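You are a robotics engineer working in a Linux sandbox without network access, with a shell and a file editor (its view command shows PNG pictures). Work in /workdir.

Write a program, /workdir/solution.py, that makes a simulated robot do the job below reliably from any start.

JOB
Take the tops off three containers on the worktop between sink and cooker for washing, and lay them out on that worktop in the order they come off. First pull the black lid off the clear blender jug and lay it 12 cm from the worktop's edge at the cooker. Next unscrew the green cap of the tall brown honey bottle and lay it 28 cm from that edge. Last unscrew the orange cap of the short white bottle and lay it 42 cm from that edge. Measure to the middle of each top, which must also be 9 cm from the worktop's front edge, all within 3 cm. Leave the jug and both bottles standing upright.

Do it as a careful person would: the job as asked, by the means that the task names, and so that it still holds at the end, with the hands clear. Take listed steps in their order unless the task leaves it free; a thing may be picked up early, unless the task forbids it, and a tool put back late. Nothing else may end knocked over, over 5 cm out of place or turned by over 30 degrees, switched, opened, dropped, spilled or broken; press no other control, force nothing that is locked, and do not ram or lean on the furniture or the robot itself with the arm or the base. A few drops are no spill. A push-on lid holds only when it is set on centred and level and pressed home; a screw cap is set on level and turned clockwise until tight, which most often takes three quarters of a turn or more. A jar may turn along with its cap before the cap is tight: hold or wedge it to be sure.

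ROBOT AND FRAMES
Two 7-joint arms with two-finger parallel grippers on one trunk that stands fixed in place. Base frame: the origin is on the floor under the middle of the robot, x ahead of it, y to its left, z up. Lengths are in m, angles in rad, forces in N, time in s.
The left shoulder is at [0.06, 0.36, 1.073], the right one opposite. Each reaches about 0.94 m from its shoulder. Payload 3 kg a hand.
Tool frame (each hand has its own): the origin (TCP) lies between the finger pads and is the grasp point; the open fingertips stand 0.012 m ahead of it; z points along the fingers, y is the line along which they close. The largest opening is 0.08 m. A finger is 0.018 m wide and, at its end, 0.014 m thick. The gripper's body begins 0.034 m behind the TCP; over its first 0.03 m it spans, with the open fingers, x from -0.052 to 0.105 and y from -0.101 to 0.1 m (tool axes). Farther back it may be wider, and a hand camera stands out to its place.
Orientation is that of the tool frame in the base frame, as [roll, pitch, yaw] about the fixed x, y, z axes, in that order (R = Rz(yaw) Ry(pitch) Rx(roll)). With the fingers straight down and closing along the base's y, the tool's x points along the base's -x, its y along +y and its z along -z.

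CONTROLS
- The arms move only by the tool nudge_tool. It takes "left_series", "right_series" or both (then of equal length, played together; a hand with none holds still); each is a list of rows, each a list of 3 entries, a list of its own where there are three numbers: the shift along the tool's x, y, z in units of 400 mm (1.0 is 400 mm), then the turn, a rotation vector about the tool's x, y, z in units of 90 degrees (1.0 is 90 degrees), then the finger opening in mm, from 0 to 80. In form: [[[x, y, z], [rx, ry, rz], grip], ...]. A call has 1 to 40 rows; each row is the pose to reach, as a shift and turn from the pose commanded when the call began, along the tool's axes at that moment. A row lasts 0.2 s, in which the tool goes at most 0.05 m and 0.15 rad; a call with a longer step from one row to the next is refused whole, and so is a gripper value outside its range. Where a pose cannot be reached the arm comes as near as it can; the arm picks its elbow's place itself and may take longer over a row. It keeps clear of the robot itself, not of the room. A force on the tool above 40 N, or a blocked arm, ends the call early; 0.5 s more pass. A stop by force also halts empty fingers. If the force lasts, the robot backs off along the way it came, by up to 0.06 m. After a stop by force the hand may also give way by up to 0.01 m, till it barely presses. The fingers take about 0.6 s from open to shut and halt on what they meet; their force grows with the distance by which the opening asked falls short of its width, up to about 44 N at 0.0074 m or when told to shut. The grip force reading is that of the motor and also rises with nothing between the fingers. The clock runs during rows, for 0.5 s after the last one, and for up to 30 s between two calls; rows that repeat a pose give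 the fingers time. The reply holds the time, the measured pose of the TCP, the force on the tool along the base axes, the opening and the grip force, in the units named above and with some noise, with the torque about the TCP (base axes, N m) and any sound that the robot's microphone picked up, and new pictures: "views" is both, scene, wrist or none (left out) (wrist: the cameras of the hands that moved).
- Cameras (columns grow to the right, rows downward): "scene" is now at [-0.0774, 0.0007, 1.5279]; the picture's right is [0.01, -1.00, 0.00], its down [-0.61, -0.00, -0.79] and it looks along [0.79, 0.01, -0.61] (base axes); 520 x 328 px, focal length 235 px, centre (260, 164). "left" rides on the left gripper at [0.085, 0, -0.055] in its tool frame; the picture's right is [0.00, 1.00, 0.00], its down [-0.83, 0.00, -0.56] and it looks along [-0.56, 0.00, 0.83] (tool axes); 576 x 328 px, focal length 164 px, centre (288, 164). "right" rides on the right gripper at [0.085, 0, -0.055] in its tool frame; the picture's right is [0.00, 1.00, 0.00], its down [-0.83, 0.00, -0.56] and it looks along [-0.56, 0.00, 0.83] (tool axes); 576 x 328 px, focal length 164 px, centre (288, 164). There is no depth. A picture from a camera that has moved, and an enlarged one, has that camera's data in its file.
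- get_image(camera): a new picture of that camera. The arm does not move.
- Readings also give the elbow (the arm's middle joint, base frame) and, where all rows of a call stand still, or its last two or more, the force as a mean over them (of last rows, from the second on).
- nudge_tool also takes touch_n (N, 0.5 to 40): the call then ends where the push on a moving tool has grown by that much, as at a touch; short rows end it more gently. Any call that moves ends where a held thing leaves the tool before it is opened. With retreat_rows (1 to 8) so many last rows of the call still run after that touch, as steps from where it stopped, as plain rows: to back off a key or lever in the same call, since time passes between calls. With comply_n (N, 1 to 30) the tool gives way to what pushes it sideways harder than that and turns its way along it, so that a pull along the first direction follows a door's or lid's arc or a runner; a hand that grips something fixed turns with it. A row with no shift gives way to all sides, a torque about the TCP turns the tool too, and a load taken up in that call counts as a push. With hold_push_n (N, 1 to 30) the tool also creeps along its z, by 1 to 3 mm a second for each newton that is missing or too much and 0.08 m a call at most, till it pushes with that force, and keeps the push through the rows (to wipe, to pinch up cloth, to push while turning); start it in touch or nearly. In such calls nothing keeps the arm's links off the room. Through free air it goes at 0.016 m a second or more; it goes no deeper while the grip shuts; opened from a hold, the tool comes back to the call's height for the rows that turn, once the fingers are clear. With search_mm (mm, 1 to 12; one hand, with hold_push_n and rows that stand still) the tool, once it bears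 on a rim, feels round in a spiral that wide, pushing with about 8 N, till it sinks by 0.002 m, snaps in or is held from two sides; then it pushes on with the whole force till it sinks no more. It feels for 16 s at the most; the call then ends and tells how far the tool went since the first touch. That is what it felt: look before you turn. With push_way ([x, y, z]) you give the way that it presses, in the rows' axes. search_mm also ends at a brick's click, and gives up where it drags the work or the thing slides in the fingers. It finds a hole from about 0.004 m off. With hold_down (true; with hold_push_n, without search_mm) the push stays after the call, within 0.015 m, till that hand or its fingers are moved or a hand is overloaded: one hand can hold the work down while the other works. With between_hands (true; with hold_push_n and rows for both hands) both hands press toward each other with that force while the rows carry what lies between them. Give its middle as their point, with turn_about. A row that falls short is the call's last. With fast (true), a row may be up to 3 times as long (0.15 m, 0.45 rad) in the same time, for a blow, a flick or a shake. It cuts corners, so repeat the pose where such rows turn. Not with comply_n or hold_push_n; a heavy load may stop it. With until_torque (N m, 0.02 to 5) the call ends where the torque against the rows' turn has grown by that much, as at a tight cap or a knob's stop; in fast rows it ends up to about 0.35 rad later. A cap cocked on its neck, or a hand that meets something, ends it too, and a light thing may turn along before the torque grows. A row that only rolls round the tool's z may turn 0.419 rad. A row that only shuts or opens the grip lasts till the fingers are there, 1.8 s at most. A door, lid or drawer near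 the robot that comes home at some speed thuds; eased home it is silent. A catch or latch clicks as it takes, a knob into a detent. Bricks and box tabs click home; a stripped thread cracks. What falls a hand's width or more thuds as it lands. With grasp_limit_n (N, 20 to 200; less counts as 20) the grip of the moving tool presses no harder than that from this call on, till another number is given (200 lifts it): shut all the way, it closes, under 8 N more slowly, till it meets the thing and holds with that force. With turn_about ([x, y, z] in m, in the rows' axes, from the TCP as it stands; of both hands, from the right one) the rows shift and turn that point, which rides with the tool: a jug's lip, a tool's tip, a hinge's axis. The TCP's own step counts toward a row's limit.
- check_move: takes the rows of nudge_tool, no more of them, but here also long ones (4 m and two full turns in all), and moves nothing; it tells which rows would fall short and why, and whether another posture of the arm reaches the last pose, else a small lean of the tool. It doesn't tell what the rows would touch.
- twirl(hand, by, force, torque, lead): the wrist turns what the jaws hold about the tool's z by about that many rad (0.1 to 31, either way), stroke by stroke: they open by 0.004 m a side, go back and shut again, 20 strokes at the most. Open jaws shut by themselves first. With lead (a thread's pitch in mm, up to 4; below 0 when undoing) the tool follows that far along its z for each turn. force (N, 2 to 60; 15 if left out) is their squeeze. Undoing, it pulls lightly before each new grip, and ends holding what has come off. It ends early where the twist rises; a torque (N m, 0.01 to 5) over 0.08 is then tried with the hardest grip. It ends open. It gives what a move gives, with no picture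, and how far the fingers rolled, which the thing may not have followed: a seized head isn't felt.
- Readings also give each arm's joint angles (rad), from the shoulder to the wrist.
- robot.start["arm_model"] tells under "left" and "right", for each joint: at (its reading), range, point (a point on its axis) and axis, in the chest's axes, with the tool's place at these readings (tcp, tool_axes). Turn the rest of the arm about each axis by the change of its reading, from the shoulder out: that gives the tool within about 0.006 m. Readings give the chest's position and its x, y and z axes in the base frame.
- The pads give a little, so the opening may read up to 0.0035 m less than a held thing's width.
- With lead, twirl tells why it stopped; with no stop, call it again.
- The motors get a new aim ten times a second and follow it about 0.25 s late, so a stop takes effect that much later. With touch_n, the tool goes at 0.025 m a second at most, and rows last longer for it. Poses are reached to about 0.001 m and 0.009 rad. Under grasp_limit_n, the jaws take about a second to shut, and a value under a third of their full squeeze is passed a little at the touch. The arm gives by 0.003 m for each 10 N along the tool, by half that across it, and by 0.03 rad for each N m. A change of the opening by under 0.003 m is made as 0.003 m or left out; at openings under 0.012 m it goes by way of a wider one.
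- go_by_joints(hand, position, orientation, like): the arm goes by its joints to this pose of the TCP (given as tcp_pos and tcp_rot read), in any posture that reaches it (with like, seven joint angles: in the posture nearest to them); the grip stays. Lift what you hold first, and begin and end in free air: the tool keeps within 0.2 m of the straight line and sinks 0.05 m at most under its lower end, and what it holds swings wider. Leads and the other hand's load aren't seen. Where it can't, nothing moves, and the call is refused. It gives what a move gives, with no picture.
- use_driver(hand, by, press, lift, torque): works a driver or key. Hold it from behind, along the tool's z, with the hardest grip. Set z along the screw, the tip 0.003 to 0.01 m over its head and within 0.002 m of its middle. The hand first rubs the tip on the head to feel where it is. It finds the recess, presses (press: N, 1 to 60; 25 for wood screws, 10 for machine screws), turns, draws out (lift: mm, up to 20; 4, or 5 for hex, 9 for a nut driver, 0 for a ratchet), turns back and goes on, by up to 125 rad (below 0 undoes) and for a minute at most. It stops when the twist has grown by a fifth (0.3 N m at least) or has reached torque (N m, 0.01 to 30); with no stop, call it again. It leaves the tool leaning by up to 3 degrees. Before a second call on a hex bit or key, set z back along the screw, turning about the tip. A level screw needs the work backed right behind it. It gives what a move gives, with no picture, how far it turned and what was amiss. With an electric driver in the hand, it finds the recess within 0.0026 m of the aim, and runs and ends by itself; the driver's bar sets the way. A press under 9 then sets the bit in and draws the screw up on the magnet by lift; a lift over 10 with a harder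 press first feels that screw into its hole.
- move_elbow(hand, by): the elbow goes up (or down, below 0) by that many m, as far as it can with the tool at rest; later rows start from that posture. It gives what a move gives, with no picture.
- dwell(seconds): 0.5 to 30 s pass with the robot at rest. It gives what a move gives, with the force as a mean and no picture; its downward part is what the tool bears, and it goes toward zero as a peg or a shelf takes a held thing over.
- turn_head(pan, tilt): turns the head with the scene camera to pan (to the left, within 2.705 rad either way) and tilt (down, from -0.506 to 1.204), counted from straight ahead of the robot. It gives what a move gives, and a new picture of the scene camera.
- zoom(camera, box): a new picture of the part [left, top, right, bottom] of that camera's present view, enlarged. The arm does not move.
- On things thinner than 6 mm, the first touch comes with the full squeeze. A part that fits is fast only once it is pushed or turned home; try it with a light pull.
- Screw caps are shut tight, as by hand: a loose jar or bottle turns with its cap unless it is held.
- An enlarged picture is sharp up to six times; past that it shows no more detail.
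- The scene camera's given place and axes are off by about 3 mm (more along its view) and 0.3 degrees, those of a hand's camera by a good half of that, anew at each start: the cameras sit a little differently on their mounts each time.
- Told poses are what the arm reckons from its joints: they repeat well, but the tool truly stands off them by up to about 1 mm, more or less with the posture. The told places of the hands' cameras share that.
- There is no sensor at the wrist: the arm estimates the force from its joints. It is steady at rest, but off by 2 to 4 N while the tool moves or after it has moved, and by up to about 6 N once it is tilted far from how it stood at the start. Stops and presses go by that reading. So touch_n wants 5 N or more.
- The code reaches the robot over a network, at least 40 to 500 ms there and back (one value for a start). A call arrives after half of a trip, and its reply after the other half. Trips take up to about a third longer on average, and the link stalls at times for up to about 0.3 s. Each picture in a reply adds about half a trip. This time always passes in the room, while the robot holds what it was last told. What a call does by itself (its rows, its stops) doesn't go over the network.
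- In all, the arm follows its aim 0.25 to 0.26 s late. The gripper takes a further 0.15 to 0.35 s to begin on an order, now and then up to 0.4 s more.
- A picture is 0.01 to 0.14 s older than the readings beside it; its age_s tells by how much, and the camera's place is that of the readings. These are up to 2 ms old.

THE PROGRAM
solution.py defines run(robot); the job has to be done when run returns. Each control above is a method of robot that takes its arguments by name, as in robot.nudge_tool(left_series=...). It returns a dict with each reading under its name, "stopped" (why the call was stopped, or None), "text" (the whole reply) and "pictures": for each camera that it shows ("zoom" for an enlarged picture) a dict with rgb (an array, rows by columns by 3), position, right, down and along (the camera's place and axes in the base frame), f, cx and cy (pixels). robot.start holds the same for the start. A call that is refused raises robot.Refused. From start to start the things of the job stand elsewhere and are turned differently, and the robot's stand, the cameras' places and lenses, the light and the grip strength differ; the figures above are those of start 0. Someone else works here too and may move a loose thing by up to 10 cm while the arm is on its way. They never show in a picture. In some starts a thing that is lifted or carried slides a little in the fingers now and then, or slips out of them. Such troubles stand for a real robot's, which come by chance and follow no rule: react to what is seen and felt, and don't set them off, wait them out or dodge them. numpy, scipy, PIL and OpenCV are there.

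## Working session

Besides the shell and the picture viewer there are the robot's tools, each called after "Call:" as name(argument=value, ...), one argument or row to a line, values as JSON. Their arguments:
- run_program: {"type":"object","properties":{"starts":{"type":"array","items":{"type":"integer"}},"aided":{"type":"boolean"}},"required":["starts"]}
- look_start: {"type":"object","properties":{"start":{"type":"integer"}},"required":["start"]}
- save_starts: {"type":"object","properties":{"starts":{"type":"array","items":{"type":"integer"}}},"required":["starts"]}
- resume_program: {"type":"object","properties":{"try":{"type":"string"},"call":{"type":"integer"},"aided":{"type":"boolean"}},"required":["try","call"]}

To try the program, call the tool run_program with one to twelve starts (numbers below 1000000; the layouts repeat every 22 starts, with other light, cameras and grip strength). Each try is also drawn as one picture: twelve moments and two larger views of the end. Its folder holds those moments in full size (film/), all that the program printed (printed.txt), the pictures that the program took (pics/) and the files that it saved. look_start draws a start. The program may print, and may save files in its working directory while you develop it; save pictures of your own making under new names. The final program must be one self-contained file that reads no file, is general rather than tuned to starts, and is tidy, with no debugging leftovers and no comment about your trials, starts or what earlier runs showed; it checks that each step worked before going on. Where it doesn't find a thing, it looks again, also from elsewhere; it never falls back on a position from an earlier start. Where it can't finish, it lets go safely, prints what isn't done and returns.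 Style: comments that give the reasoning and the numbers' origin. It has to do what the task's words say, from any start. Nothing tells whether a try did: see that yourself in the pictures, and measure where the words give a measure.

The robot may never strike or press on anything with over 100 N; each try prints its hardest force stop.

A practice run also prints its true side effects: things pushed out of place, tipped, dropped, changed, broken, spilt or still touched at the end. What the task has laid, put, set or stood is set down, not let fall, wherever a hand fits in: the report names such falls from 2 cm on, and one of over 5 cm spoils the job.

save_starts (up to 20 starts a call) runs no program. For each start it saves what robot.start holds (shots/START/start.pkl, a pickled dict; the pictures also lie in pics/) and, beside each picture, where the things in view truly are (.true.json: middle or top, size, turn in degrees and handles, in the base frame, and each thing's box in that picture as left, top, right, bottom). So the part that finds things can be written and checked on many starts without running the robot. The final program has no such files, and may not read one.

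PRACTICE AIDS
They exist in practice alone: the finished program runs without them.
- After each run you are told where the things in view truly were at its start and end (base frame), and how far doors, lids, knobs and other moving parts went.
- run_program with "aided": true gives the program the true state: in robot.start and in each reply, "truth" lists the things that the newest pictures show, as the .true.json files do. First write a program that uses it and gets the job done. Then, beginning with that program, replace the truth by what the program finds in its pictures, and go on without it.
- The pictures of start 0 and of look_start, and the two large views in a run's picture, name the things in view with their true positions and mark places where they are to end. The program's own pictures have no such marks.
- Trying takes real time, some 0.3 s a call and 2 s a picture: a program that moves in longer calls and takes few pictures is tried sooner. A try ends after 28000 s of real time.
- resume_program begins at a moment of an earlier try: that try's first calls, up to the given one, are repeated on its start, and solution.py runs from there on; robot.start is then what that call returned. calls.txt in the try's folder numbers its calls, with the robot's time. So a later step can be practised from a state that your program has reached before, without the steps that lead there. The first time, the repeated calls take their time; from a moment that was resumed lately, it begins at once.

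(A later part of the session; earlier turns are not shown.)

```bash
cd /workdir && ls && ls dev src runs | head -100 && cat dev/build.sh && cat src/a_head.py src/b_vision.py
```

```text
__pycache__
dev
pics
runs
shots
solution.py
src
start0
dev:
__pycache__
base.py
build.sh
hook.py
lay.py
m0.png
m1.png
m2.png
m3.png
mont.py
o1.txt
o2.txt
p
sum.py
summ.py
t1.py
t2.py
t3.py
t4.py
t5.py
t6.py
t7.py
t8.py
t9.py
tp.py
tv.py
v.png
view.py

runs:
003_start2
004_start0
005_start2
006_start4
007_start4
008_start0
008_start1
008_start10
008_start11
008_start3
008_start5
008_start7
008_start8
009_start4
010_start4
011_start0
011_start1
011_start2
011_start3
011_start5
011_start6
012_start10
012_start11
012_start12
012_start13
012_start14
012_start7
012_start8
012_start9

src:
a_head.py
b_vision.py
c2_exec.py
c_arm.py
d_plan.py
e_job.py
#!/bin/bash
# build.sh [dev|save]
cd /workdir; cat src/a_head.py src/b_vision.py src/c_arm.py src/c2_exec.py src/d_plan.py src/e_job.py > solution.py
if [ "$1" = dev ]; then echo "SAVE=False" >> solution.py; cat dev/hook.py >> solution.py; fi
if [ "$1" = save ]; then echo "SAVE=True" >> solution.py; cat dev/hook.py >> solution.py; fi
python -m py_compile solution.py && wc -l solution.py
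"""Take the tops off the blender jug and two bottles and lay them out on the worktop.

The lid is lifted off by its knob.  A screw cap needs two hands: the right one holds the bottle
from the side while the left one turns the cap from above.  Both can only do so near the
worktop's front, so a bottle is carried there by its cap and afterwards put back, by its neck,
where and as it stood.  Every path is first played through on a model of the arms and the
worktop, every grip is aimed with the hand's camera, and every step is checked.

Lengths are in m, angles in rad and forces in N, in the robot's base frame.  A pose is
(x, y, z, yaw, pitch): the fingers point along yaw, by pitch below the level, camera uppermost.
Sizes and colours of things were measured in the robot's camera pictures and with its fingers.
"""
import warnings
from dataclasses import dataclass
from functools import reduce

import cv2
import numpy as np
from scipy.spatial.transform import Rotation

DEG = np.pi / 180
TRIES = 5                       # for each step, before giving up

WORKTOP_Z = 0.90
SLAB = 0.02                     # thickness of the granite
WORKTOP_SIZE = (0.43, 0.70)     # its free part: up to the clutter at the wall, and to the sink
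FROM_FRONT = 0.09               # where the job wants the tops


@dataclass(frozen=True)
class Form:
    """A round thing in one state.  Heights count from the worktop."""
    name: str
    colour: str                 # of the part that it is recognised by
    outline: tuple              # that part's circles (radius, height); a single one is a ring
    solid: tuple                # cylinders (radius, height) that enclose the thing
    least_fit: float            # the share of that outline that has to be seen
    grip_z: float = 0.0         # height of the TCP to pick it up
    grip_width: float = 0.0     # what the fingers then read
    pitch: tuple = (28 * DEG, 75 * DEG)     # flatter, the wrist would hang below the fingers


@dataclass(frozen=True)
class Container:
    closed: Form
    opened: Form
    top: Form
    from_cooker: float          # where the job wants its top
    hold_z: float = 0.0         # height of the hand that holds a bottle
    hold_width: float = 0.0
    turn_z: float = 0.0         # height of the hand that turns its cap


def cap(name, colour):
    """A cap on the worktop; the fingertips, 0.012 ahead of the TCP, stay 0.002 above that."""
    return Form(name, colour, ((0.018, 0.0), (0.018, 0.0155)), ((0.018, 0.016),), 0.5, 0.016,
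                0.0345, (45 * DEG, 90 * DEG))


# The lid's knob is 0.016 tall; flatter than 38 degrees the hand would lie on the lid.
KNOB = dict(grip_width=0.0465, pitch=(38 * DEG, 70 * DEG))
JUG = Container(
    Form("jug", "black", ((0.073, 0.231), (0.073, 0.237)), ((0.074, 0.242), (0.024, 0.258)),
         0.4, 0.259, **KNOB),
    Form("open jug", "black", ((0.052, 0.0), (0.052, 0.015)), ((0.07, 0.23),), 0.55),
    Form("lid", "black", ((0.073, 0.010), (0.073, 0.016)), ((0.074, 0.021), (0.024, 0.037)),
         0.4, 0.038, **KNOB),
    from_cooker=0.12)
HONEY = Container(
    Form("honey bottle", "green", ((0.018, 0.197), (0.018, 0.2155)),
         ((0.033, 0.18), (0.02, 0.216)), 0.5, 0.211, 0.0345),
    Form("open honey bottle", "green", ((0.0165, 0.1955),), ((0.033, 0.18), (0.02, 0.213)),
         0.25, 0.211, 0.030),
    cap("green cap", "green"), from_cooker=0.28, hold_z=0.085, hold_width=0.0633, turn_z=0.213)
# The white bottle is just tall enough for two hands: the holding one passes 0.005 above the
# worktop, and its camera only just under the turning one.
WHITE = Container(
    Form("white bottle", "orange", ((0.018, 0.099), (0.018, 0.1185)),
         ((0.026, 0.09), (0.019, 0.119)), 0.5, 0.115, 0.0345),
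    Form("open white bottle", "orange", ((0.0165, 0.0985),), ((0.026, 0.09), (0.019, 0.116)),
         0.25, 0.114, 0.030),
    cap("orange cap", "orange"), from_cooker=0.42, hold_z=0.057, hold_width=0.0503, turn_z=0.118)


@dataclass(eq=False)
class Thing:
    """What is known of a thing on the worktop."""
    form: Form
    spot: np.ndarray = None     # x and y of its axis
    doubt: float = np.inf       # how far off that may be


class Stuck(Exception):
    """The job cannot go on."""


def distance(a, b):
    return np.linalg.norm(np.subtract(a, b), axis=-1)


# ------------------------------------------------------------------------------------ seeing

AROUND = np.column_stack([np.cos(np.arange(32) * np.pi / 16), np.sin(np.arange(32) * np.pi / 16)])


def ramp(x, low, high):
    """0 at low, 1 at high, straight between."""
    return np.clip((x - low) / (high - low), 0, 1)


def grid(centre, half, step):
    """Points (N, 2) of a grid about a centre."""
    axes = [c + np.arange(-h, h + step / 2, step) for c, h in zip(centre, np.broadcast_to(half, 2))]
    return np.stack(np.meshgrid(*axes), -1).reshape(-1, 2)


def raised(spots, height):
    """Points (..., 3) that high over these spots of the worktop."""
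    return np.stack(np.broadcast_arrays(spots[..., 0], spots[..., 1], WORKTOP_Z + height), -1)


class View:
    """A picture with its camera, and how much each pixel looks like the things of the job."""

    def __init__(self, picture, camera, mount_error=(0, 0, 0), white=None):
        self.camera, self.mount_error = camera, mount_error
        self.axes = np.array([picture["right"], picture["down"], picture["along"]], float)
        self.place = np.asarray(picture["position"], float) + np.asarray(mount_error) @ self.axes
        self.f, self.centre = picture["f"], np.array([picture["cx"], picture["cy"]])
        rgb = picture["rgb"].astype(np.float32)
        self.size = np.array(rgb.shape[1::-1])
        # Granite, tiles and the robot are grey and fill most of any view, so the median pixel
        # gives the colour cast and the brightness.  An enlargement takes them from the whole.
        if white is None:
            grey = rgb.mean(2)
            lit = (grey > 40) & (grey < 240)
            white = np.median(rgb[lit] / grey[lit][:, None], 0) * np.median(grey[lit])
        self.white, self.rgb = white, rgb / white
        self.marks = {}
        # A hand's grazing views flatten a circle to a line, which fits too much.
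        self.worst_doubt = 0.05 if camera == "scene" else 0.013

    def enlarged(self, robot, points):
        """A new, enlarged view of the part that shows these points."""
        pixels = self.pixel(points)
        low, high = pixels.min(0), pixels.max(0)
        size = self.size * np.clip(((high - low) / self.size).max(), 1 / 6, 1)
        low = np.clip((low + high - size) / 2, 0, self.size - size)
        reply = robot.zoom(camera=self.camera, box=np.r_[low, low + size].round().tolist())
        return View(reply["pictures"]["zoom"], self.camera, self.mount_error, self.white)

    def doubt(self, point):
        """How far off a place seen in this view may be: twice the errors of the camera's place
        and axes, stretched by a slanting line of sight."""
        place, angle = (0.005, 0.008) if self.camera == "scene" else (0.002, 0.005)
        away = distance(point, self.place)
        return (place + angle * away) * away / max(self.place[2] - point[2], 1e-3)

    def pixel(self, points):
        seen = (points - self.place) @ self.axes.T
        return self.centre + self.f * seen[..., :2] / np.maximum(seen[..., 2:], 1e-3)

    def read(self, image, pixels):
        """The image's values at these pixels (..., N, 2); 0 outside it."""
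        flat = (pixels - 0.5).astype(np.float32).reshape(-1, pixels.shape[-2], 2)
        parts = [cv2.remap(image, flat[i:i + 30000], None, cv2.INTER_LINEAR)
                 for i in range(0, len(flat), 30000)]
        return np.concatenate(parts).reshape(pixels.shape[:-1] + image.shape[2:])

    def mark(self, colour):
        """Per pixel, from 0 to 1: is it the black of the lid, or the green or orange of a cap?"""
        if colour not in self.marks:
            r, g = self.rgb[..., 0], self.rgb[..., 1]
            hue = cv2.cvtColor(self.rgb, cv2.COLOR_RGB2HSV)[..., 0]
            if colour == "black":       # the lid shows 0.05 to 0.45 of the median brightness
                mark = ramp(self.rgb.max(2), 0.8, 0.35)
            elif colour == "green":     # the cap's hue is 138 to 150, the soap's under 128
                mark = ramp(g - r, 0.05, 0.35) * ramp(hue, 126, 136) * ramp(hue, 185, 170)
            else:                       # the cap's hue is 6 to 20, that of wood and cup over 24
                mark = ramp(r - g, 0.1, 0.55) * ramp((hue + 180) % 360 - 180, 26, 21)
            self.marks[colour] = mark.astype(np.float32)
        return self.marks[colour]

    def outline(self, form, spots):
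        """Pixels (N, 32, 2) round the silhouette of a thing at each spot, with their normals."""
        radius, height = np.array(form.outline).T
        # In each level direction the silhouette is formed by the circle that seems outermost.
        outward = ((spots - self.place[:2]) @ AROUND.T)[..., None] + radius
        which = (outward / np.maximum(self.place[2] - WORKTOP_Z - height, 1e-3)).argmax(2)
        rim = spots[:, None] + radius[which][..., None] * AROUND
        pixels = self.pixel(raised(rim, height[which]))
        along = self.pixel(raised(rim + 1e-3 * AROUND[:, ::-1] * (-1, 1), height[which])) - pixels
        normal = along[..., ::-1] * (-1, 1)
        return pixels, normal / (np.linalg.norm(normal, axis=2, keepdims=True) + 1e-9)

    def match(self, form, spots, slack):
        """For each spot, from 0 to 1: how well the outline fits there, give or take the slack."""
        pixels, normal = self.outline(form, spots)
        mark = self.mark(form.colour)
        scale = self.f / distance(raised(spots, form.outline[-1][1]), self.place)[:, None, None]

        def beside(metres, least_pixels=0.0):
            offset = np.maximum(metres * scale, least_pixels) * normal
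            seen = ((pixels + offset > 1) & (pixels + offset < self.size - 1)).all(2)
            return self.read(mark, pixels - offset), self.read(mark, pixels + offset) + ~seen

        if len(form.outline) == 1:
            # A ring has its colour on the line and on neither side.  The neck may hide half.
            on = np.max([self.read(mark, pixels), *np.minimum(beside(slack / 2), 1)], 0)
            off = np.max(beside(slack + 0.003, 2.5), 0)
            return np.maximum(on - off, 0).mean(1) * 1.5
        inside, outside = beside(slack, 1.8)
        core = self.read(mark, (pixels + pixels.mean(1, keepdims=True)) / 2).mean(1)
        return np.maximum(inside - outside, 0).mean(1) * ramp(core, 0.2, 0.6)

    def find(self, form, centre, half):
        """The best place for a thing within a rectangle, and how well it fits there."""
        radius = form.outline[0][0]
        step = 0.004 if radius < 0.03 else 0.008
        spots = grid(centre, half, step)
        spot = spots[self.match(form, spots, step).argmax()]
        for half, fine in ((2 * step, step / 3), (step, step / 8)):
            spots = grid(spot, half, fine)
            score = self.match(form, spots, 2 * fine)
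            # The top of the peak is flat, so its middle is better than its highest point.
            weight = np.maximum(score - 0.9 * score.max(), 0) + 1e-12
            spot = weight @ spots / weight.sum()
        return spot, float(self.match(form, spot[None], 0.12 * radius)[0])

    def granite_edge(self, axis, across, along, granite_at):
        """Where the granite begins in x (axis 0) or y (axis 1), or None.

        Searches the range `across`, on lines spread over the range `along`.  Beyond the edge it
        is darker (gap, cooker) or coloured (wood).  From before the worktop the slab's face is
        in view too, so the granite ends at that face's foot.
        """
        patch = self.pixel(raised(grid(granite_at, 0.06, 0.003), 0.0))
        granite = np.median(self.read(self.rgb, patch[None])[0], 0)
        steps = np.arange(*across, 0.001)
        spots = np.dstack(np.meshgrid(steps, np.linspace(*along, 80)))[..., ::1 - 2 * axis]
        pixels = self.pixel(raised(spots, -SLAB if axis == 0 else 0.0))
        rgb = np.median(self.read(self.rgb, pixels), 0) / granite
        likeness = np.clip(np.minimum(rgb.mean(1), 1) - 3 * np.abs(rgb[:, 0] - rgb[:, 2]), 0, 1)
        rise = np.convolve(likeness, np.repeat([0.125, -0.125], 8), "same")[8:-8]
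        # The cooker has bright rims as well, so the last clear rise counts.
        clear = np.flatnonzero(rise > max(0.6 * rise.max(), 0.25))
        if not len(clear):
            return None
        clear = clear[clear > clear[-1] - 10]
        return float(steps[8 + clear[rise[clear].argmax()]])

    def finger_error(self):
        """How far a hand's camera sits off its told place (camera axes), from the open fingers.

        Each dark pad forms a corner against its white finger.  From a camera in its told place
        the two corners, 0.096 apart, are centred, 0.034 down and 0.0826 away.
        """
        shade = cv2.GaussianBlur(np.log(self.rgb.mean(2) + 0.05), (0, 0), 0.7)
        part = np.linspace(0.15, 0.85, 10)[:, None]
        corners = []
        for side in (-1, 1):
            tries = grid(self.centre + self.f / 0.0826 * np.array([side * 0.048, 0.034]), 13, 0.2)
            score = 1.0
            for edge in (np.array([-12.0, -23.0]), np.array([-10.5, 18.0])):    # px from the corner
                across = np.abs(edge[1]) * np.array([side, -edge[0] / edge[1]]) / np.hypot(*edge)
                line = tries[:, None] + part * edge * [side, 1]
                step = self.read(shade, line + 1.2 * across) - self.read(shade, line - 1.2 * across)
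                score = score * np.maximum(step.mean(1), 0)
            corners.append(tries[score.argmax()] - self.centre)
        depth = 0.096 * self.f / (corners[1][0] - corners[0][0])
        error = np.array([0, 0.034, 0.0826]) - np.r_[np.mean(corners, 0) * depth / self.f, depth]
        plausible = abs(corners[0][1] - corners[1][1]) < 2.5 and np.abs(error).max() < 0.01
        return error if plausible else None
```

```bash
cd /workdir && cat src/c_arm.py src/c2_exec.py src/d_plan.py
```

```text
# ---------------------------------------------------------------------------------- the arms

# Balls (x, y, z, radius) in the tool frame that fill out the open hand and the wrist.
HAND = np.array(
    [(0, y, 0.003, 0.009) for y in (-0.046, 0.046)]                             # fingertips
    + [(0, y, -0.02, 0.014) for y in (-0.052, 0.052)]                           # fingers
    + [(0, y, -0.055, 0.025) for y in np.linspace(-0.08, 0.08, 7)]              # body
    + [(0, y, -0.08, 0.03) for y in np.linspace(-0.075, 0.075, 5)]
    + [(0.087, 0, -0.057, 0.024), (0.055, 0, -0.085, 0.015)]                    # camera
    + [(-0.036, 0, -0.06, 0.016), (0, -0.07, -0.12, 0.028), (0, 0.07, -0.12, 0.028)]    # plugs
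    + [(0, 0, z, 0.048) for z in (-0.125, -0.165, -0.207, -0.25)])              # wrist

# Joint angles near which postures are sought; the same for both arms, which mirror each other.
# To work from above the hand is spun by the last joint; to hold a bottle level the forearm is
# rolled over instead, so that the wrist does not hang under the hand and meet the worktop.
FROM_ABOVE = np.array([0.3, 0.1, 0.0, 1.7, 0.0, 0.8, -2.9])
FROM_THE_SIDE = np.array([0.6, 0.2, -0.2, 2.2, -2.0, 1.3, -0.4])
SWIVEL = (-1.8, 1.5), (0.0, 0.8)


def swivelled(posture, toward, lean):
    """The posture with its upper arm leant to one side (see SWIVEL), which swings the elbow."""
    return posture + np.c_[toward, lean, -toward, np.zeros((len(lean), 4))]


def pose(spot, height, yaw, pitch):
    """Poses (..., 5) from spots, heights over the worktop and angles, which are broadcast."""
    spot = np.asarray(spot)
    parts = np.broadcast_arrays(spot[..., 0], spot[..., 1], WORKTOP_Z + height, yaw, pitch)
    return np.stack(parts, -1)


def shifted(poses, back=0.0, up=0.0):
    """The poses drawn back on the level, against their yaw, and raised."""
    yaw = poses[..., 3]
    parts = np.broadcast_arrays(-back * np.cos(yaw), -back * np.sin(yaw), up, 0, 0)
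    return poses + np.stack(parts, -1)


def tool_axes(poses):
    """Rotation matrices (..., 3, 3) of the tool in these poses."""
    yaw, pitch = poses[..., 3], poses[..., 4]
    z = np.stack([np.cos(yaw) * np.cos(pitch), np.sin(yaw) * np.cos(pitch), -np.sin(pitch)], -1)
    y = np.stack([np.sin(yaw), -np.cos(yaw), 0 * yaw], -1)
    return np.stack([np.cross(y, z), y, z], -1)


class ArmModel:
    """An arm's geometry, for many postures (N, 7) at once."""

    def __init__(self, start, side):
        model, chest = start["arm_model"][side], np.array(start["chest axes"])
        self.q0, self.limits = np.array(model["at"]), np.array(model["range"])
        self.limits[0] = -2.0, 1.9      # beyond, it repeats the same postures with less room
        self.limits[3, 0] = 0.5         # here the elbow is stretched to its longest reach
        self.points = np.array(model["point"]) @ chest + start["chest position"]
        self.axes = np.array(model["axis"]) @ chest
        self.axes /= np.linalg.norm(self.axes, axis=1, keepdims=True)
        self.tool = np.eye(4)
        self.tool[:3, :3] = Rotation.from_matrix((model["tool_axes"] @ chest).T).as_matrix()
        self.tool[:3, 3] = model["tcp"] @ chest + start["chest position"]
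        self.twists = np.zeros((7, 4, 4))
        self.twists[:, :3, :3] = np.cross(np.eye(3), self.axes[:, None])
        self.twists[:, :3, 3] = np.cross(self.points, self.axes)

        # Balls (link, centre, radius) for the rest of the arm.  The forearm bulges inward.
        self.inward = 1 if side == "right" else -1
        shoulder, elbow, wrist = self.points[[1, 3, 4]]
        back, bulge = -self.inward * self.axes[4], 0.07 * self.inward * self.axes[5]
        balls = [(6, self.tool[:3] @ (*ball[:3], 1), ball[3]) for ball in HAND]
        balls += [(4, wrist + s * back + bulge, 0.055) for s in (0, 0.08, 0.16)]
        balls += [(4, wrist + s * back, 0.058) for s in (0, 0.17, 0.25, 0.33)]
        balls += [(2, elbow, 0.085), (2, (shoulder + elbow) / 2, 0.08)]
        self.links, centres, self.radii = map(np.array, zip(*balls))
        self.centres = np.c_[centres, np.ones(len(balls))][..., None]

    def motions(self, q):
        """How each link has moved (N, 7, 4, 4) from where the arm model has it."""
        angle = (q - self.q0)[..., None, None]
        moved = (np.eye(4) + np.sin(angle) * self.twists
                 + (1 - np.cos(angle)) * (self.twists @ self.twists))
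        for i in range(1, 7):
            moved[:, i] = moved[:, i - 1] @ moved[:, i]
        return moved

    def balls(self, q):
        return (self.motions(q)[:, self.links, :3] @ self.centres)[..., 0]

    def reach(self, q, poses, rounds):
        """Postures for the poses, got from q by the least joint motion, as the robot gets them;
        and by how much they miss.  The robot weighs 1 rad as 0.3 m."""
        wanted = tool_axes(poses)
        for left_to_do in range(rounds, -1, -1):
            moved = self.motions(q)
            tool = moved[:, 6] @ self.tool
            turn = np.cross(tool[:, :3, :3], wanted, axis=1).sum(2) / 2
            error = np.c_[poses[:, :3] - tool[:, :3, 3], 0.3 * turn]
            if not left_to_do:
                return q, np.linalg.norm(error, axis=1)
            axes = (moved[..., :3, :3] @ self.axes[..., None])[..., 0]
            points = (moved[..., :3, :3] @ self.points[..., None])[..., 0] + moved[..., :3, 3]
            effect = np.dstack([np.cross(axes, tool[:, None, :3, 3] - points), 0.3 * axes])
            damped = effect.transpose(0, 2, 1) @ effect + 1e-4 * np.eye(6)
            step = (effect @ np.linalg.solve(damped, error[..., None]))[..., 0]
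            step /= np.maximum(np.abs(step).max(1, keepdims=True) / 0.4, 1)
            q = np.clip(q + step, *self.limits.T)

    def follow(self, q, way):
        """Postures and misses (steps, N, ...) along straight legs through the poses."""
        steps = [self.reach(q, way[0], 20)]
        for start, end in zip(way, way[1:]):
            count = 1 + int((np.abs(end - start) / (0.04, 0.04, 0.04, 0.25, 0.25)).max())
            for part in np.arange(1, count + 1) / count:
                steps.append(self.reach(steps[-1][0], start + part * (end - start), 3))
        return map(np.array, zip(*steps))


class Arm:
    """Moves one of the robot's arms and reads it."""

    def __init__(self, robot, side, readings):
        self.robot, self.side, self.readings = robot, side, readings
        self.model = ArmModel(robot.start, side)
        self.shoulder = self.model.points[0, :2]
        self.aim = np.zeros(5)      # the commanded pose, from which rows count
        self.opening = 80
        self.aside = False          # out of the other arm's way
        self.finger_errors = []
        self.view(robot.start)

    @property
    def q(self):
        return np.array(self.readings[f"{self.side}_joint angles"])

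    def call(self, control, **arguments):
        reply = getattr(self.robot, control)(**arguments)
        self.readings.update(reply)
        return reply

    def view(self, reply=None):
        """What the hand's camera sees.  The first views of the open fingers calibrate it."""
        picture = (reply or self.call("get_image", camera=self.side))["pictures"][self.side]
        if len(self.finger_errors) < 5 and self.width() > 0.079:
            error = View(picture, self.side).finger_error()
            self.finger_errors += [] if error is None else [error]
        return View(picture, self.side, np.median(self.finger_errors or [np.zeros(3)], 0))

    def width(self):
        return self.readings[f"{self.side}_gripper_width"]

    def holds(self, width):
        return self.opening == 0 and abs(self.width() - width) < 0.004

    def grip(self, opening):
        self.opening = opening
        self.call("nudge_tool", **{f"{self.side}_series": [[[0, 0, 0], [0, 0, 0], opening]] * 2})

    def resume_from_readings(self):
        """After a stop the commanded pose is where the tool got to."""
        axes = Rotation.from_euler("xyz", self.readings[f"{self.side}_tcp_rot"]).as_matrix()
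        turn = np.arctan2(axes[0, 1], -axes[1, 1]) - self.aim[3]
        self.aim = np.r_[self.readings[f"{self.side}_tcp_pos"],
                         self.aim[3] + (turn + np.pi) % (2 * np.pi) - np.pi,
                         np.arctan2(-axes[2, 2], axes[2, 0])]

    def move(self, *way, speed=0.2, **options):
        """Go straight through the poses; tell whether the hand got to the last without a stop."""
        self.aside = False
        poses = [self.aim]
        for end in way:     # a row lasts 0.2 s and may turn 0.15 rad
            change = end - poses[-1]
            count = max(np.linalg.norm(change[:3]) / (0.2 * speed), np.linalg.norm(change[3:]) / 0.14)
            poses += list(np.linspace(poses[-1], end, 2 + int(count))[1:])
        for first in range(1, len(poses), 20):      # so that a call turns by less than half a turn
            part, axes = np.array(poses[first:first + 20]), tool_axes(self.aim)
            shifts = (part[:, :3] - self.aim[:3]) @ axes / 0.4
            turns = Rotation.from_matrix(axes.T @ tool_axes(part)).as_rotvec() / (90 * DEG)
            rows = [[s, t, self.opening] for s, t in zip(shifts.tolist(), turns.tolist())]
            reply = self.call("nudge_tool", **{f"{self.side}_series": rows}, **options)
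            self.aim = part[-1]
            if reply["stopped"] or distance(reply[f"{self.side}_tcp_pos"], self.aim[:3]) > 0.01:
                self.resume_from_readings()
                return False
        return True

    def feel(self, end, speed=0.025):
        """Move gently; tell whether nothing was met.  The force reading wanders by 4 N."""
        return self.move(end, speed=speed, touch_n=8)

    def swing(self, end, posture=None):
        """Go by the joints to a pose in free air."""
        if posture is None:
            posture = self.model.reach(FROM_ABOVE[None], end[None], 30)[0][0]
        with warnings.catch_warnings():     # a level hand's roll and yaw are one angle
            warnings.simplefilter("ignore")
            angles = Rotation.from_matrix(tool_axes(end)).as_euler("xyz")
        reply = self.call("go_by_joints", hand=self.side, position=end[:3].tolist(),
                          orientation=angles.tolist(), like=posture.tolist())
        self.aim, self.aside = end, False
        if reply["stopped"]:
            self.resume_from_readings()
            raise Stuck(f"the {self.side} arm is blocked")

    def park(self):
        """Wait high up at the side, where the head's camera can see past the arm."""
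        if not self.aside:
            self.swing(pose((0.42, -0.48 * self.model.inward), 0.43, 0.0, 40 * DEG))
            self.aside = True


# ---------------------------------------------------------------------------------- planning

HIGH = 0.35         # height for travel: 0.09 over the jug, as go_by_joints may sink by 0.05
HOVER = 0.045       # height over a grip for the last look: no part of the hand is then level with it
STROKE = 0.87       # turn per grip; the hands pass each other within 25 degrees either way
LEAST_GAP = 0.004   # a path with less room than this is not taken


@dataclass
class Plan:
    way: np.ndarray         # poses, joined by straight legs
    posture: np.ndarray     # joint angles in the first of them
    gap: float              # the least room on the way


def outside(*overhangs):
    """Distance to a box or a cylinder from the overhangs along its axes; below 0 within it."""
    apart = np.sqrt(sum(np.maximum(overhang, 0) ** 2 for overhang in overhangs))
    return apart + np.minimum(reduce(np.maximum, overhangs), 0)


def gaps_to(cylinders, x, y, z, wide=0.0):
    """From points, or from level discs of that radius about them, to the nearest cylinder."""
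    return np.min([outside(np.sqrt((x - u) ** 2 + (y - v) ** 2) - radius - wide,
                           z - WORKTOP_Z - height) for u, v, radius, height in cylinders], 0)


def load_gaps(cylinders, load, way):
    """Room (N, ...) round a thing that hangs in the fingers on this way."""
    way = np.array(np.broadcast_arrays(*way))
    x, y, z = np.moveaxis(np.linspace(way[:-1], way[1:], 20)[..., :3], -1, 0)
    return gaps_to(cylinders, x, y, z - load.grip_z, load.solid[0][0]).min(0).T


def search(rate, *ranges):
    """What `rate` tells of the choice within the ranges that it gives the least cost.

    This is differential evolution: choices are moved toward good ones and by the difference of
    two others, until the best leaves ample room or the rounds are up.
    """
    random = np.random.default_rng(0)
    low, high = np.array(ranges, float).T
    choices = random.uniform(low, high, (500, len(low)))
    cost = rate(*choices.T)[0]
    for done in range(25):
        order = np.argsort(cost)[:60]
        choices, cost = choices[order], cost[order]
        if done >= 4 and cost[0] < 1.5:
            break
        good, a, b = (choices[random.integers(n, size=60)] for n in (15, 60, 60))
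        moved = choices + 0.5 * (good - choices) + 0.6 * (a - b)
        moved = np.where(random.random(moved.shape) < 0.7, np.clip(moved, low, high), choices)
        moved_cost = rate(*moved.T)[0]
        choices[moved_cost < cost] = moved[moved_cost < cost]
        cost = np.minimum(cost, moved_cost)
    return rate(*choices[[cost.argmin()]].T)[1:]


class Planner:
    """Finds paths that keep clear of the kitchen, the things and the other arm."""

    def __init__(self, corner, things):
        self.corner, self.things = corner, things
        far = 9.0
        # Boxes (low and high corner), from the worktop's front corner at the cooker.
        self.boxes = np.array([
            [(-0.06, -far, -far), (far, -0.02, 0.0)],       # cooker's knobs and handle
            [(0.44, -far, -far), (far, far, 0.18)],         # soap, cup and knife block
            [(0.56, -far, -far), (far, far, far)],          # wall
            [(0.22, -far, 0.61), (far, far, far)],          # wall cupboards and hood
            [(0.27, 0.80, -far), (far, far, 0.36)],         # tap
            [(0.0, 1.05, -far), (far, far, 0.40)],          # dish rack
        ]) + (*corner, WORKTOP_Z)
        self.boxes = np.r_[self.boxes, [[(-far, -0.12, -far), (0.0, 0.12, 1.65)]]]      # head

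    def goal(self, container):
        return self.corner + (FROM_FRONT, container.from_cooker)

    def cylinders(self, but=None):
        """(x, y, radius, height) of all that stands on the worktop, but for one thing."""
        return [(*thing.spot.tolist(), *part) for thing in self.things
                if thing is not but and thing.spot is not None for part in thing.form.solid]

    def gaps(self, model, q, cylinders, other):
        """Room (N, ...) round each ball of an arm, and to its joints' limits (0.1 m a rad)."""
        centres = model.balls(q)
        x, y, z = np.moveaxis(centres, -1, 0).astype(np.float32, order="C")
        gap = gaps_to(cylinders, x, y, z)
        for low, high in self.boxes.tolist():
            overhangs = [np.maximum(a - v, v - b) for a, v, b in zip(low, (x, y, z), high)]
            gap = np.minimum(gap, outside(*overhangs))
        if other is not None:
            balls = np.c_[other.model.balls(other.q[None])[0], other.model.radii]
            for u, v, w, radius in balls[balls[:, 3] > 0.02].tolist():
                gap = np.minimum(gap, np.sqrt((x - u) ** 2 + (y - v) ** 2 + (z - w) ** 2) - radius)
        # The worktop's height is known well, so a third of the room will do there.
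        level = 3 * (outside(self.corner[0] - x, z - WORKTOP_Z) - model.radii)
        joints = 0.1 * np.minimum(q - model.limits[:, 0], model.limits[:, 1] - q)
        return np.c_[np.minimum(gap - model.radii, level), joints]

    def rate(self, arm, q, way, cylinders, other=None, extra=(), swing=True):
        """Cost (N) of each of N ways, begun in a posture near q, and the first one's plan.

        With swing, the move by joints from the present posture to that one counts too; `extra`
        holds further gaps (N, ...).
        """
        way = np.array(np.broadcast_arrays(*way))
        postures, miss = arm.model.follow(np.broadcast_to(q, (way.shape[1], 7)), way)
        first = postures[0]
        if swing:
            postures = np.r_[np.linspace(arm.q + 0 * first, first, 5)[1:-1], postures]
        gaps = self.gaps(arm.model, postures.reshape(-1, 7), cylinders, other)
        # A miss of 0.002 counts as no room at all.
        gaps = np.column_stack([gaps.reshape(*postures.shape[:2], -1).min(0),
                                0.04 - 20 * miss.max(0), *extra])
        # Room beyond some 0.04 is hardly worth a longer way, more joint motion or an elbow
        # swung out, which would cramp the next move.
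        cost = np.logaddexp.reduce((0.02 - gaps) / 0.008, axis=1, initial=0)
        cost += 0.3 * distance(way[1:, :, :3], way[:-1, :, :3]).sum(0)
        cost += 0.02 * np.abs(np.diff(postures, axis=0, prepend=arm.q + 0 * first[None])).sum((0, 2))
        cost += 0.2 * postures[-1, :, 2] ** 2
        return cost, Plan(way[:, 0], first[0], gaps[0].min())

    def via(self):
        """The ranges for a point to pass on the way: over the worktop, in case the load falls."""
        return [(low + 0.04, low + size - 0.04) for low, size in zip(self.corner, WORKTOP_SIZE)]

    def carry(self, arm, other, thing, load, goal):
        """Way to pick up the thing, or the load that lies on it, and to set it down at the goal:
        high, hover, grip, lifted, via, over the goal, hover, high."""
        # A bottle glides just over the worktop, so it stays upright should it slip out.
        lift, cylinders = 0.01, self.cylinders(but=thing)
        if load is not thing.form:      # the lid reaches 0.009 into the jug, which stays behind
            lift = 0.04
            cylinders.append((*thing.spot, *JUG.opened.solid[0]))
        bearing = np.arctan2(*(thing.spot - arm.model.points[0, :2])[::-1])

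        def rate(yaw, pitch, back, leave, x, y, *elbow):
            grip = pose(thing.spot, thing.form.grip_z, yaw, pitch)
            down = pose(goal, load.grip_z, yaw, pitch)
            carried = [shifted(grip, up=lift), pose(np.c_[x, y], thing.form.grip_z + lift, yaw, pitch),
                       shifted(down, up=0.01)]
            way = [shifted(grip, back, HIGH - thing.form.grip_z), shifted(grip, 0.02, HOVER), grip,
                   *carried, shifted(down, 0.02, HOVER), shifted(down, leave, HIGH - load.grip_z)]
            room = load_gaps(cylinders, load, carried)
            return self.rate(arm, swivelled(FROM_ABOVE, *elbow), way, cylinders, other, [room])

        return search(rate, (bearing - 1.2, bearing + 1.2), load.pitch, (0.03, 0.18), (0.03, 0.18),
                      *self.via(), *SWIVEL)[0]

    def opening(self, turner, holder, bottle, container, in_place):
        """Where to open a bottle, the turning hand's way (high, hover, both ends of a stroke) and
        the holding hand's (rest, abreast, near, hold)."""
        cylinders = self.cylinders(but=bottle)

        def rate(x, y, yaw, *elbows):
            spot = np.c_[x, y]
            # The pads meet the bottle 0.006 ahead of the TCP, which keeps the hands apart.
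            hold = shifted(pose(spot, container.hold_z, yaw, 0.0), 0.006)
            abreast = shifted(hold, x - self.corner[0] + 0.05, 0.04)
            rest = pose((0.53, -0.38), 0.38, 0 * yaw, 0.0)
            holding = self.rate(holder, swivelled(FROM_THE_SIDE, *elbows[:2]),
                                [rest, abreast, shifted(hold, 0.07), hold], cylinders, swing=False)
            grip = pose(spot, container.turn_z, yaw - STROKE / 2, 90 * DEG)
            way = [shifted(grip, 0.06, HIGH - container.turn_z), shifted(grip, up=HOVER), grip,
                   grip + (0, 0, 0, STROKE, 0)]
            # The bottle needs room to stand, and must leave the hand room to lay the cap.
            room = gaps_to(cylinders, x, y, WORKTOP_Z, container.closed.solid[0][0])
            clear = distance(spot, self.goal(container)) - 0.7 * container.turn_z
            turning = self.rate(turner, swivelled(FROM_ABOVE, *elbows[2:]), way, cylinders,
                                extra=[room, clear, x - self.corner[0] - 0.035])
            return holding[0] + turning[0], spot[0], turning[1], holding[1]

        ranges = zip(bottle.spot, bottle.spot) if in_place else (
            self.corner[0] + np.array([0.05, 0.2]), self.corner[1] + np.array([0.3, 0.64]))
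        return search(rate, *ranges, (-0.3, 0.5), *SWIVEL, *SWIVEL)

    def lay(self, arm, other, top, goal):
        """Way to lay down the cap in the fingers: here, via, over the goal, hover, high.

        Tilting it a little lengthens the reach, and it still drops flat.
        """
        homeward = arm.model.points[0, :2] - goal

        def rate(yaw, tilt, leave, x, y):
            down = pose(goal, top.grip_z + 0.01, yaw, 90 * DEG - tilt)
            via = np.c_[x, y, arm.aim[2] + 0 * x, (arm.aim[3:] + down[:, 3:]) / 2]
            high = pose(goal + leave[:, None] * homeward, HIGH, yaw, down[:, 4])
            way = [arm.aim, via, down, shifted(down, up=HOVER), high]
            cost, plan = self.rate(arm, arm.q, way, self.cylinders(), other, swing=False,
                                   extra=[load_gaps(self.cylinders(), top, way[:3])])
            return cost + 3 * abs(tilt), plan

        return search(rate, (-1.3, 4.2), (-10 * DEG, 10 * DEG), (0, 0.2), *self.via())[0]

    def retreat(self, arm):
        """Way up from wherever the open hand is: here, hover, high."""
        def rate(back):
            rise = max(WORKTOP_Z + HIGH - arm.aim[2], 0)
            way = [arm.aim, shifted(arm.aim, back / 5, min(HOVER, rise)), shifted(arm.aim, back, rise)]
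            return self.rate(arm, arm.q, way, self.cylinders(), swing=False)

        return search(rate, (0, 0.2))[0]
```

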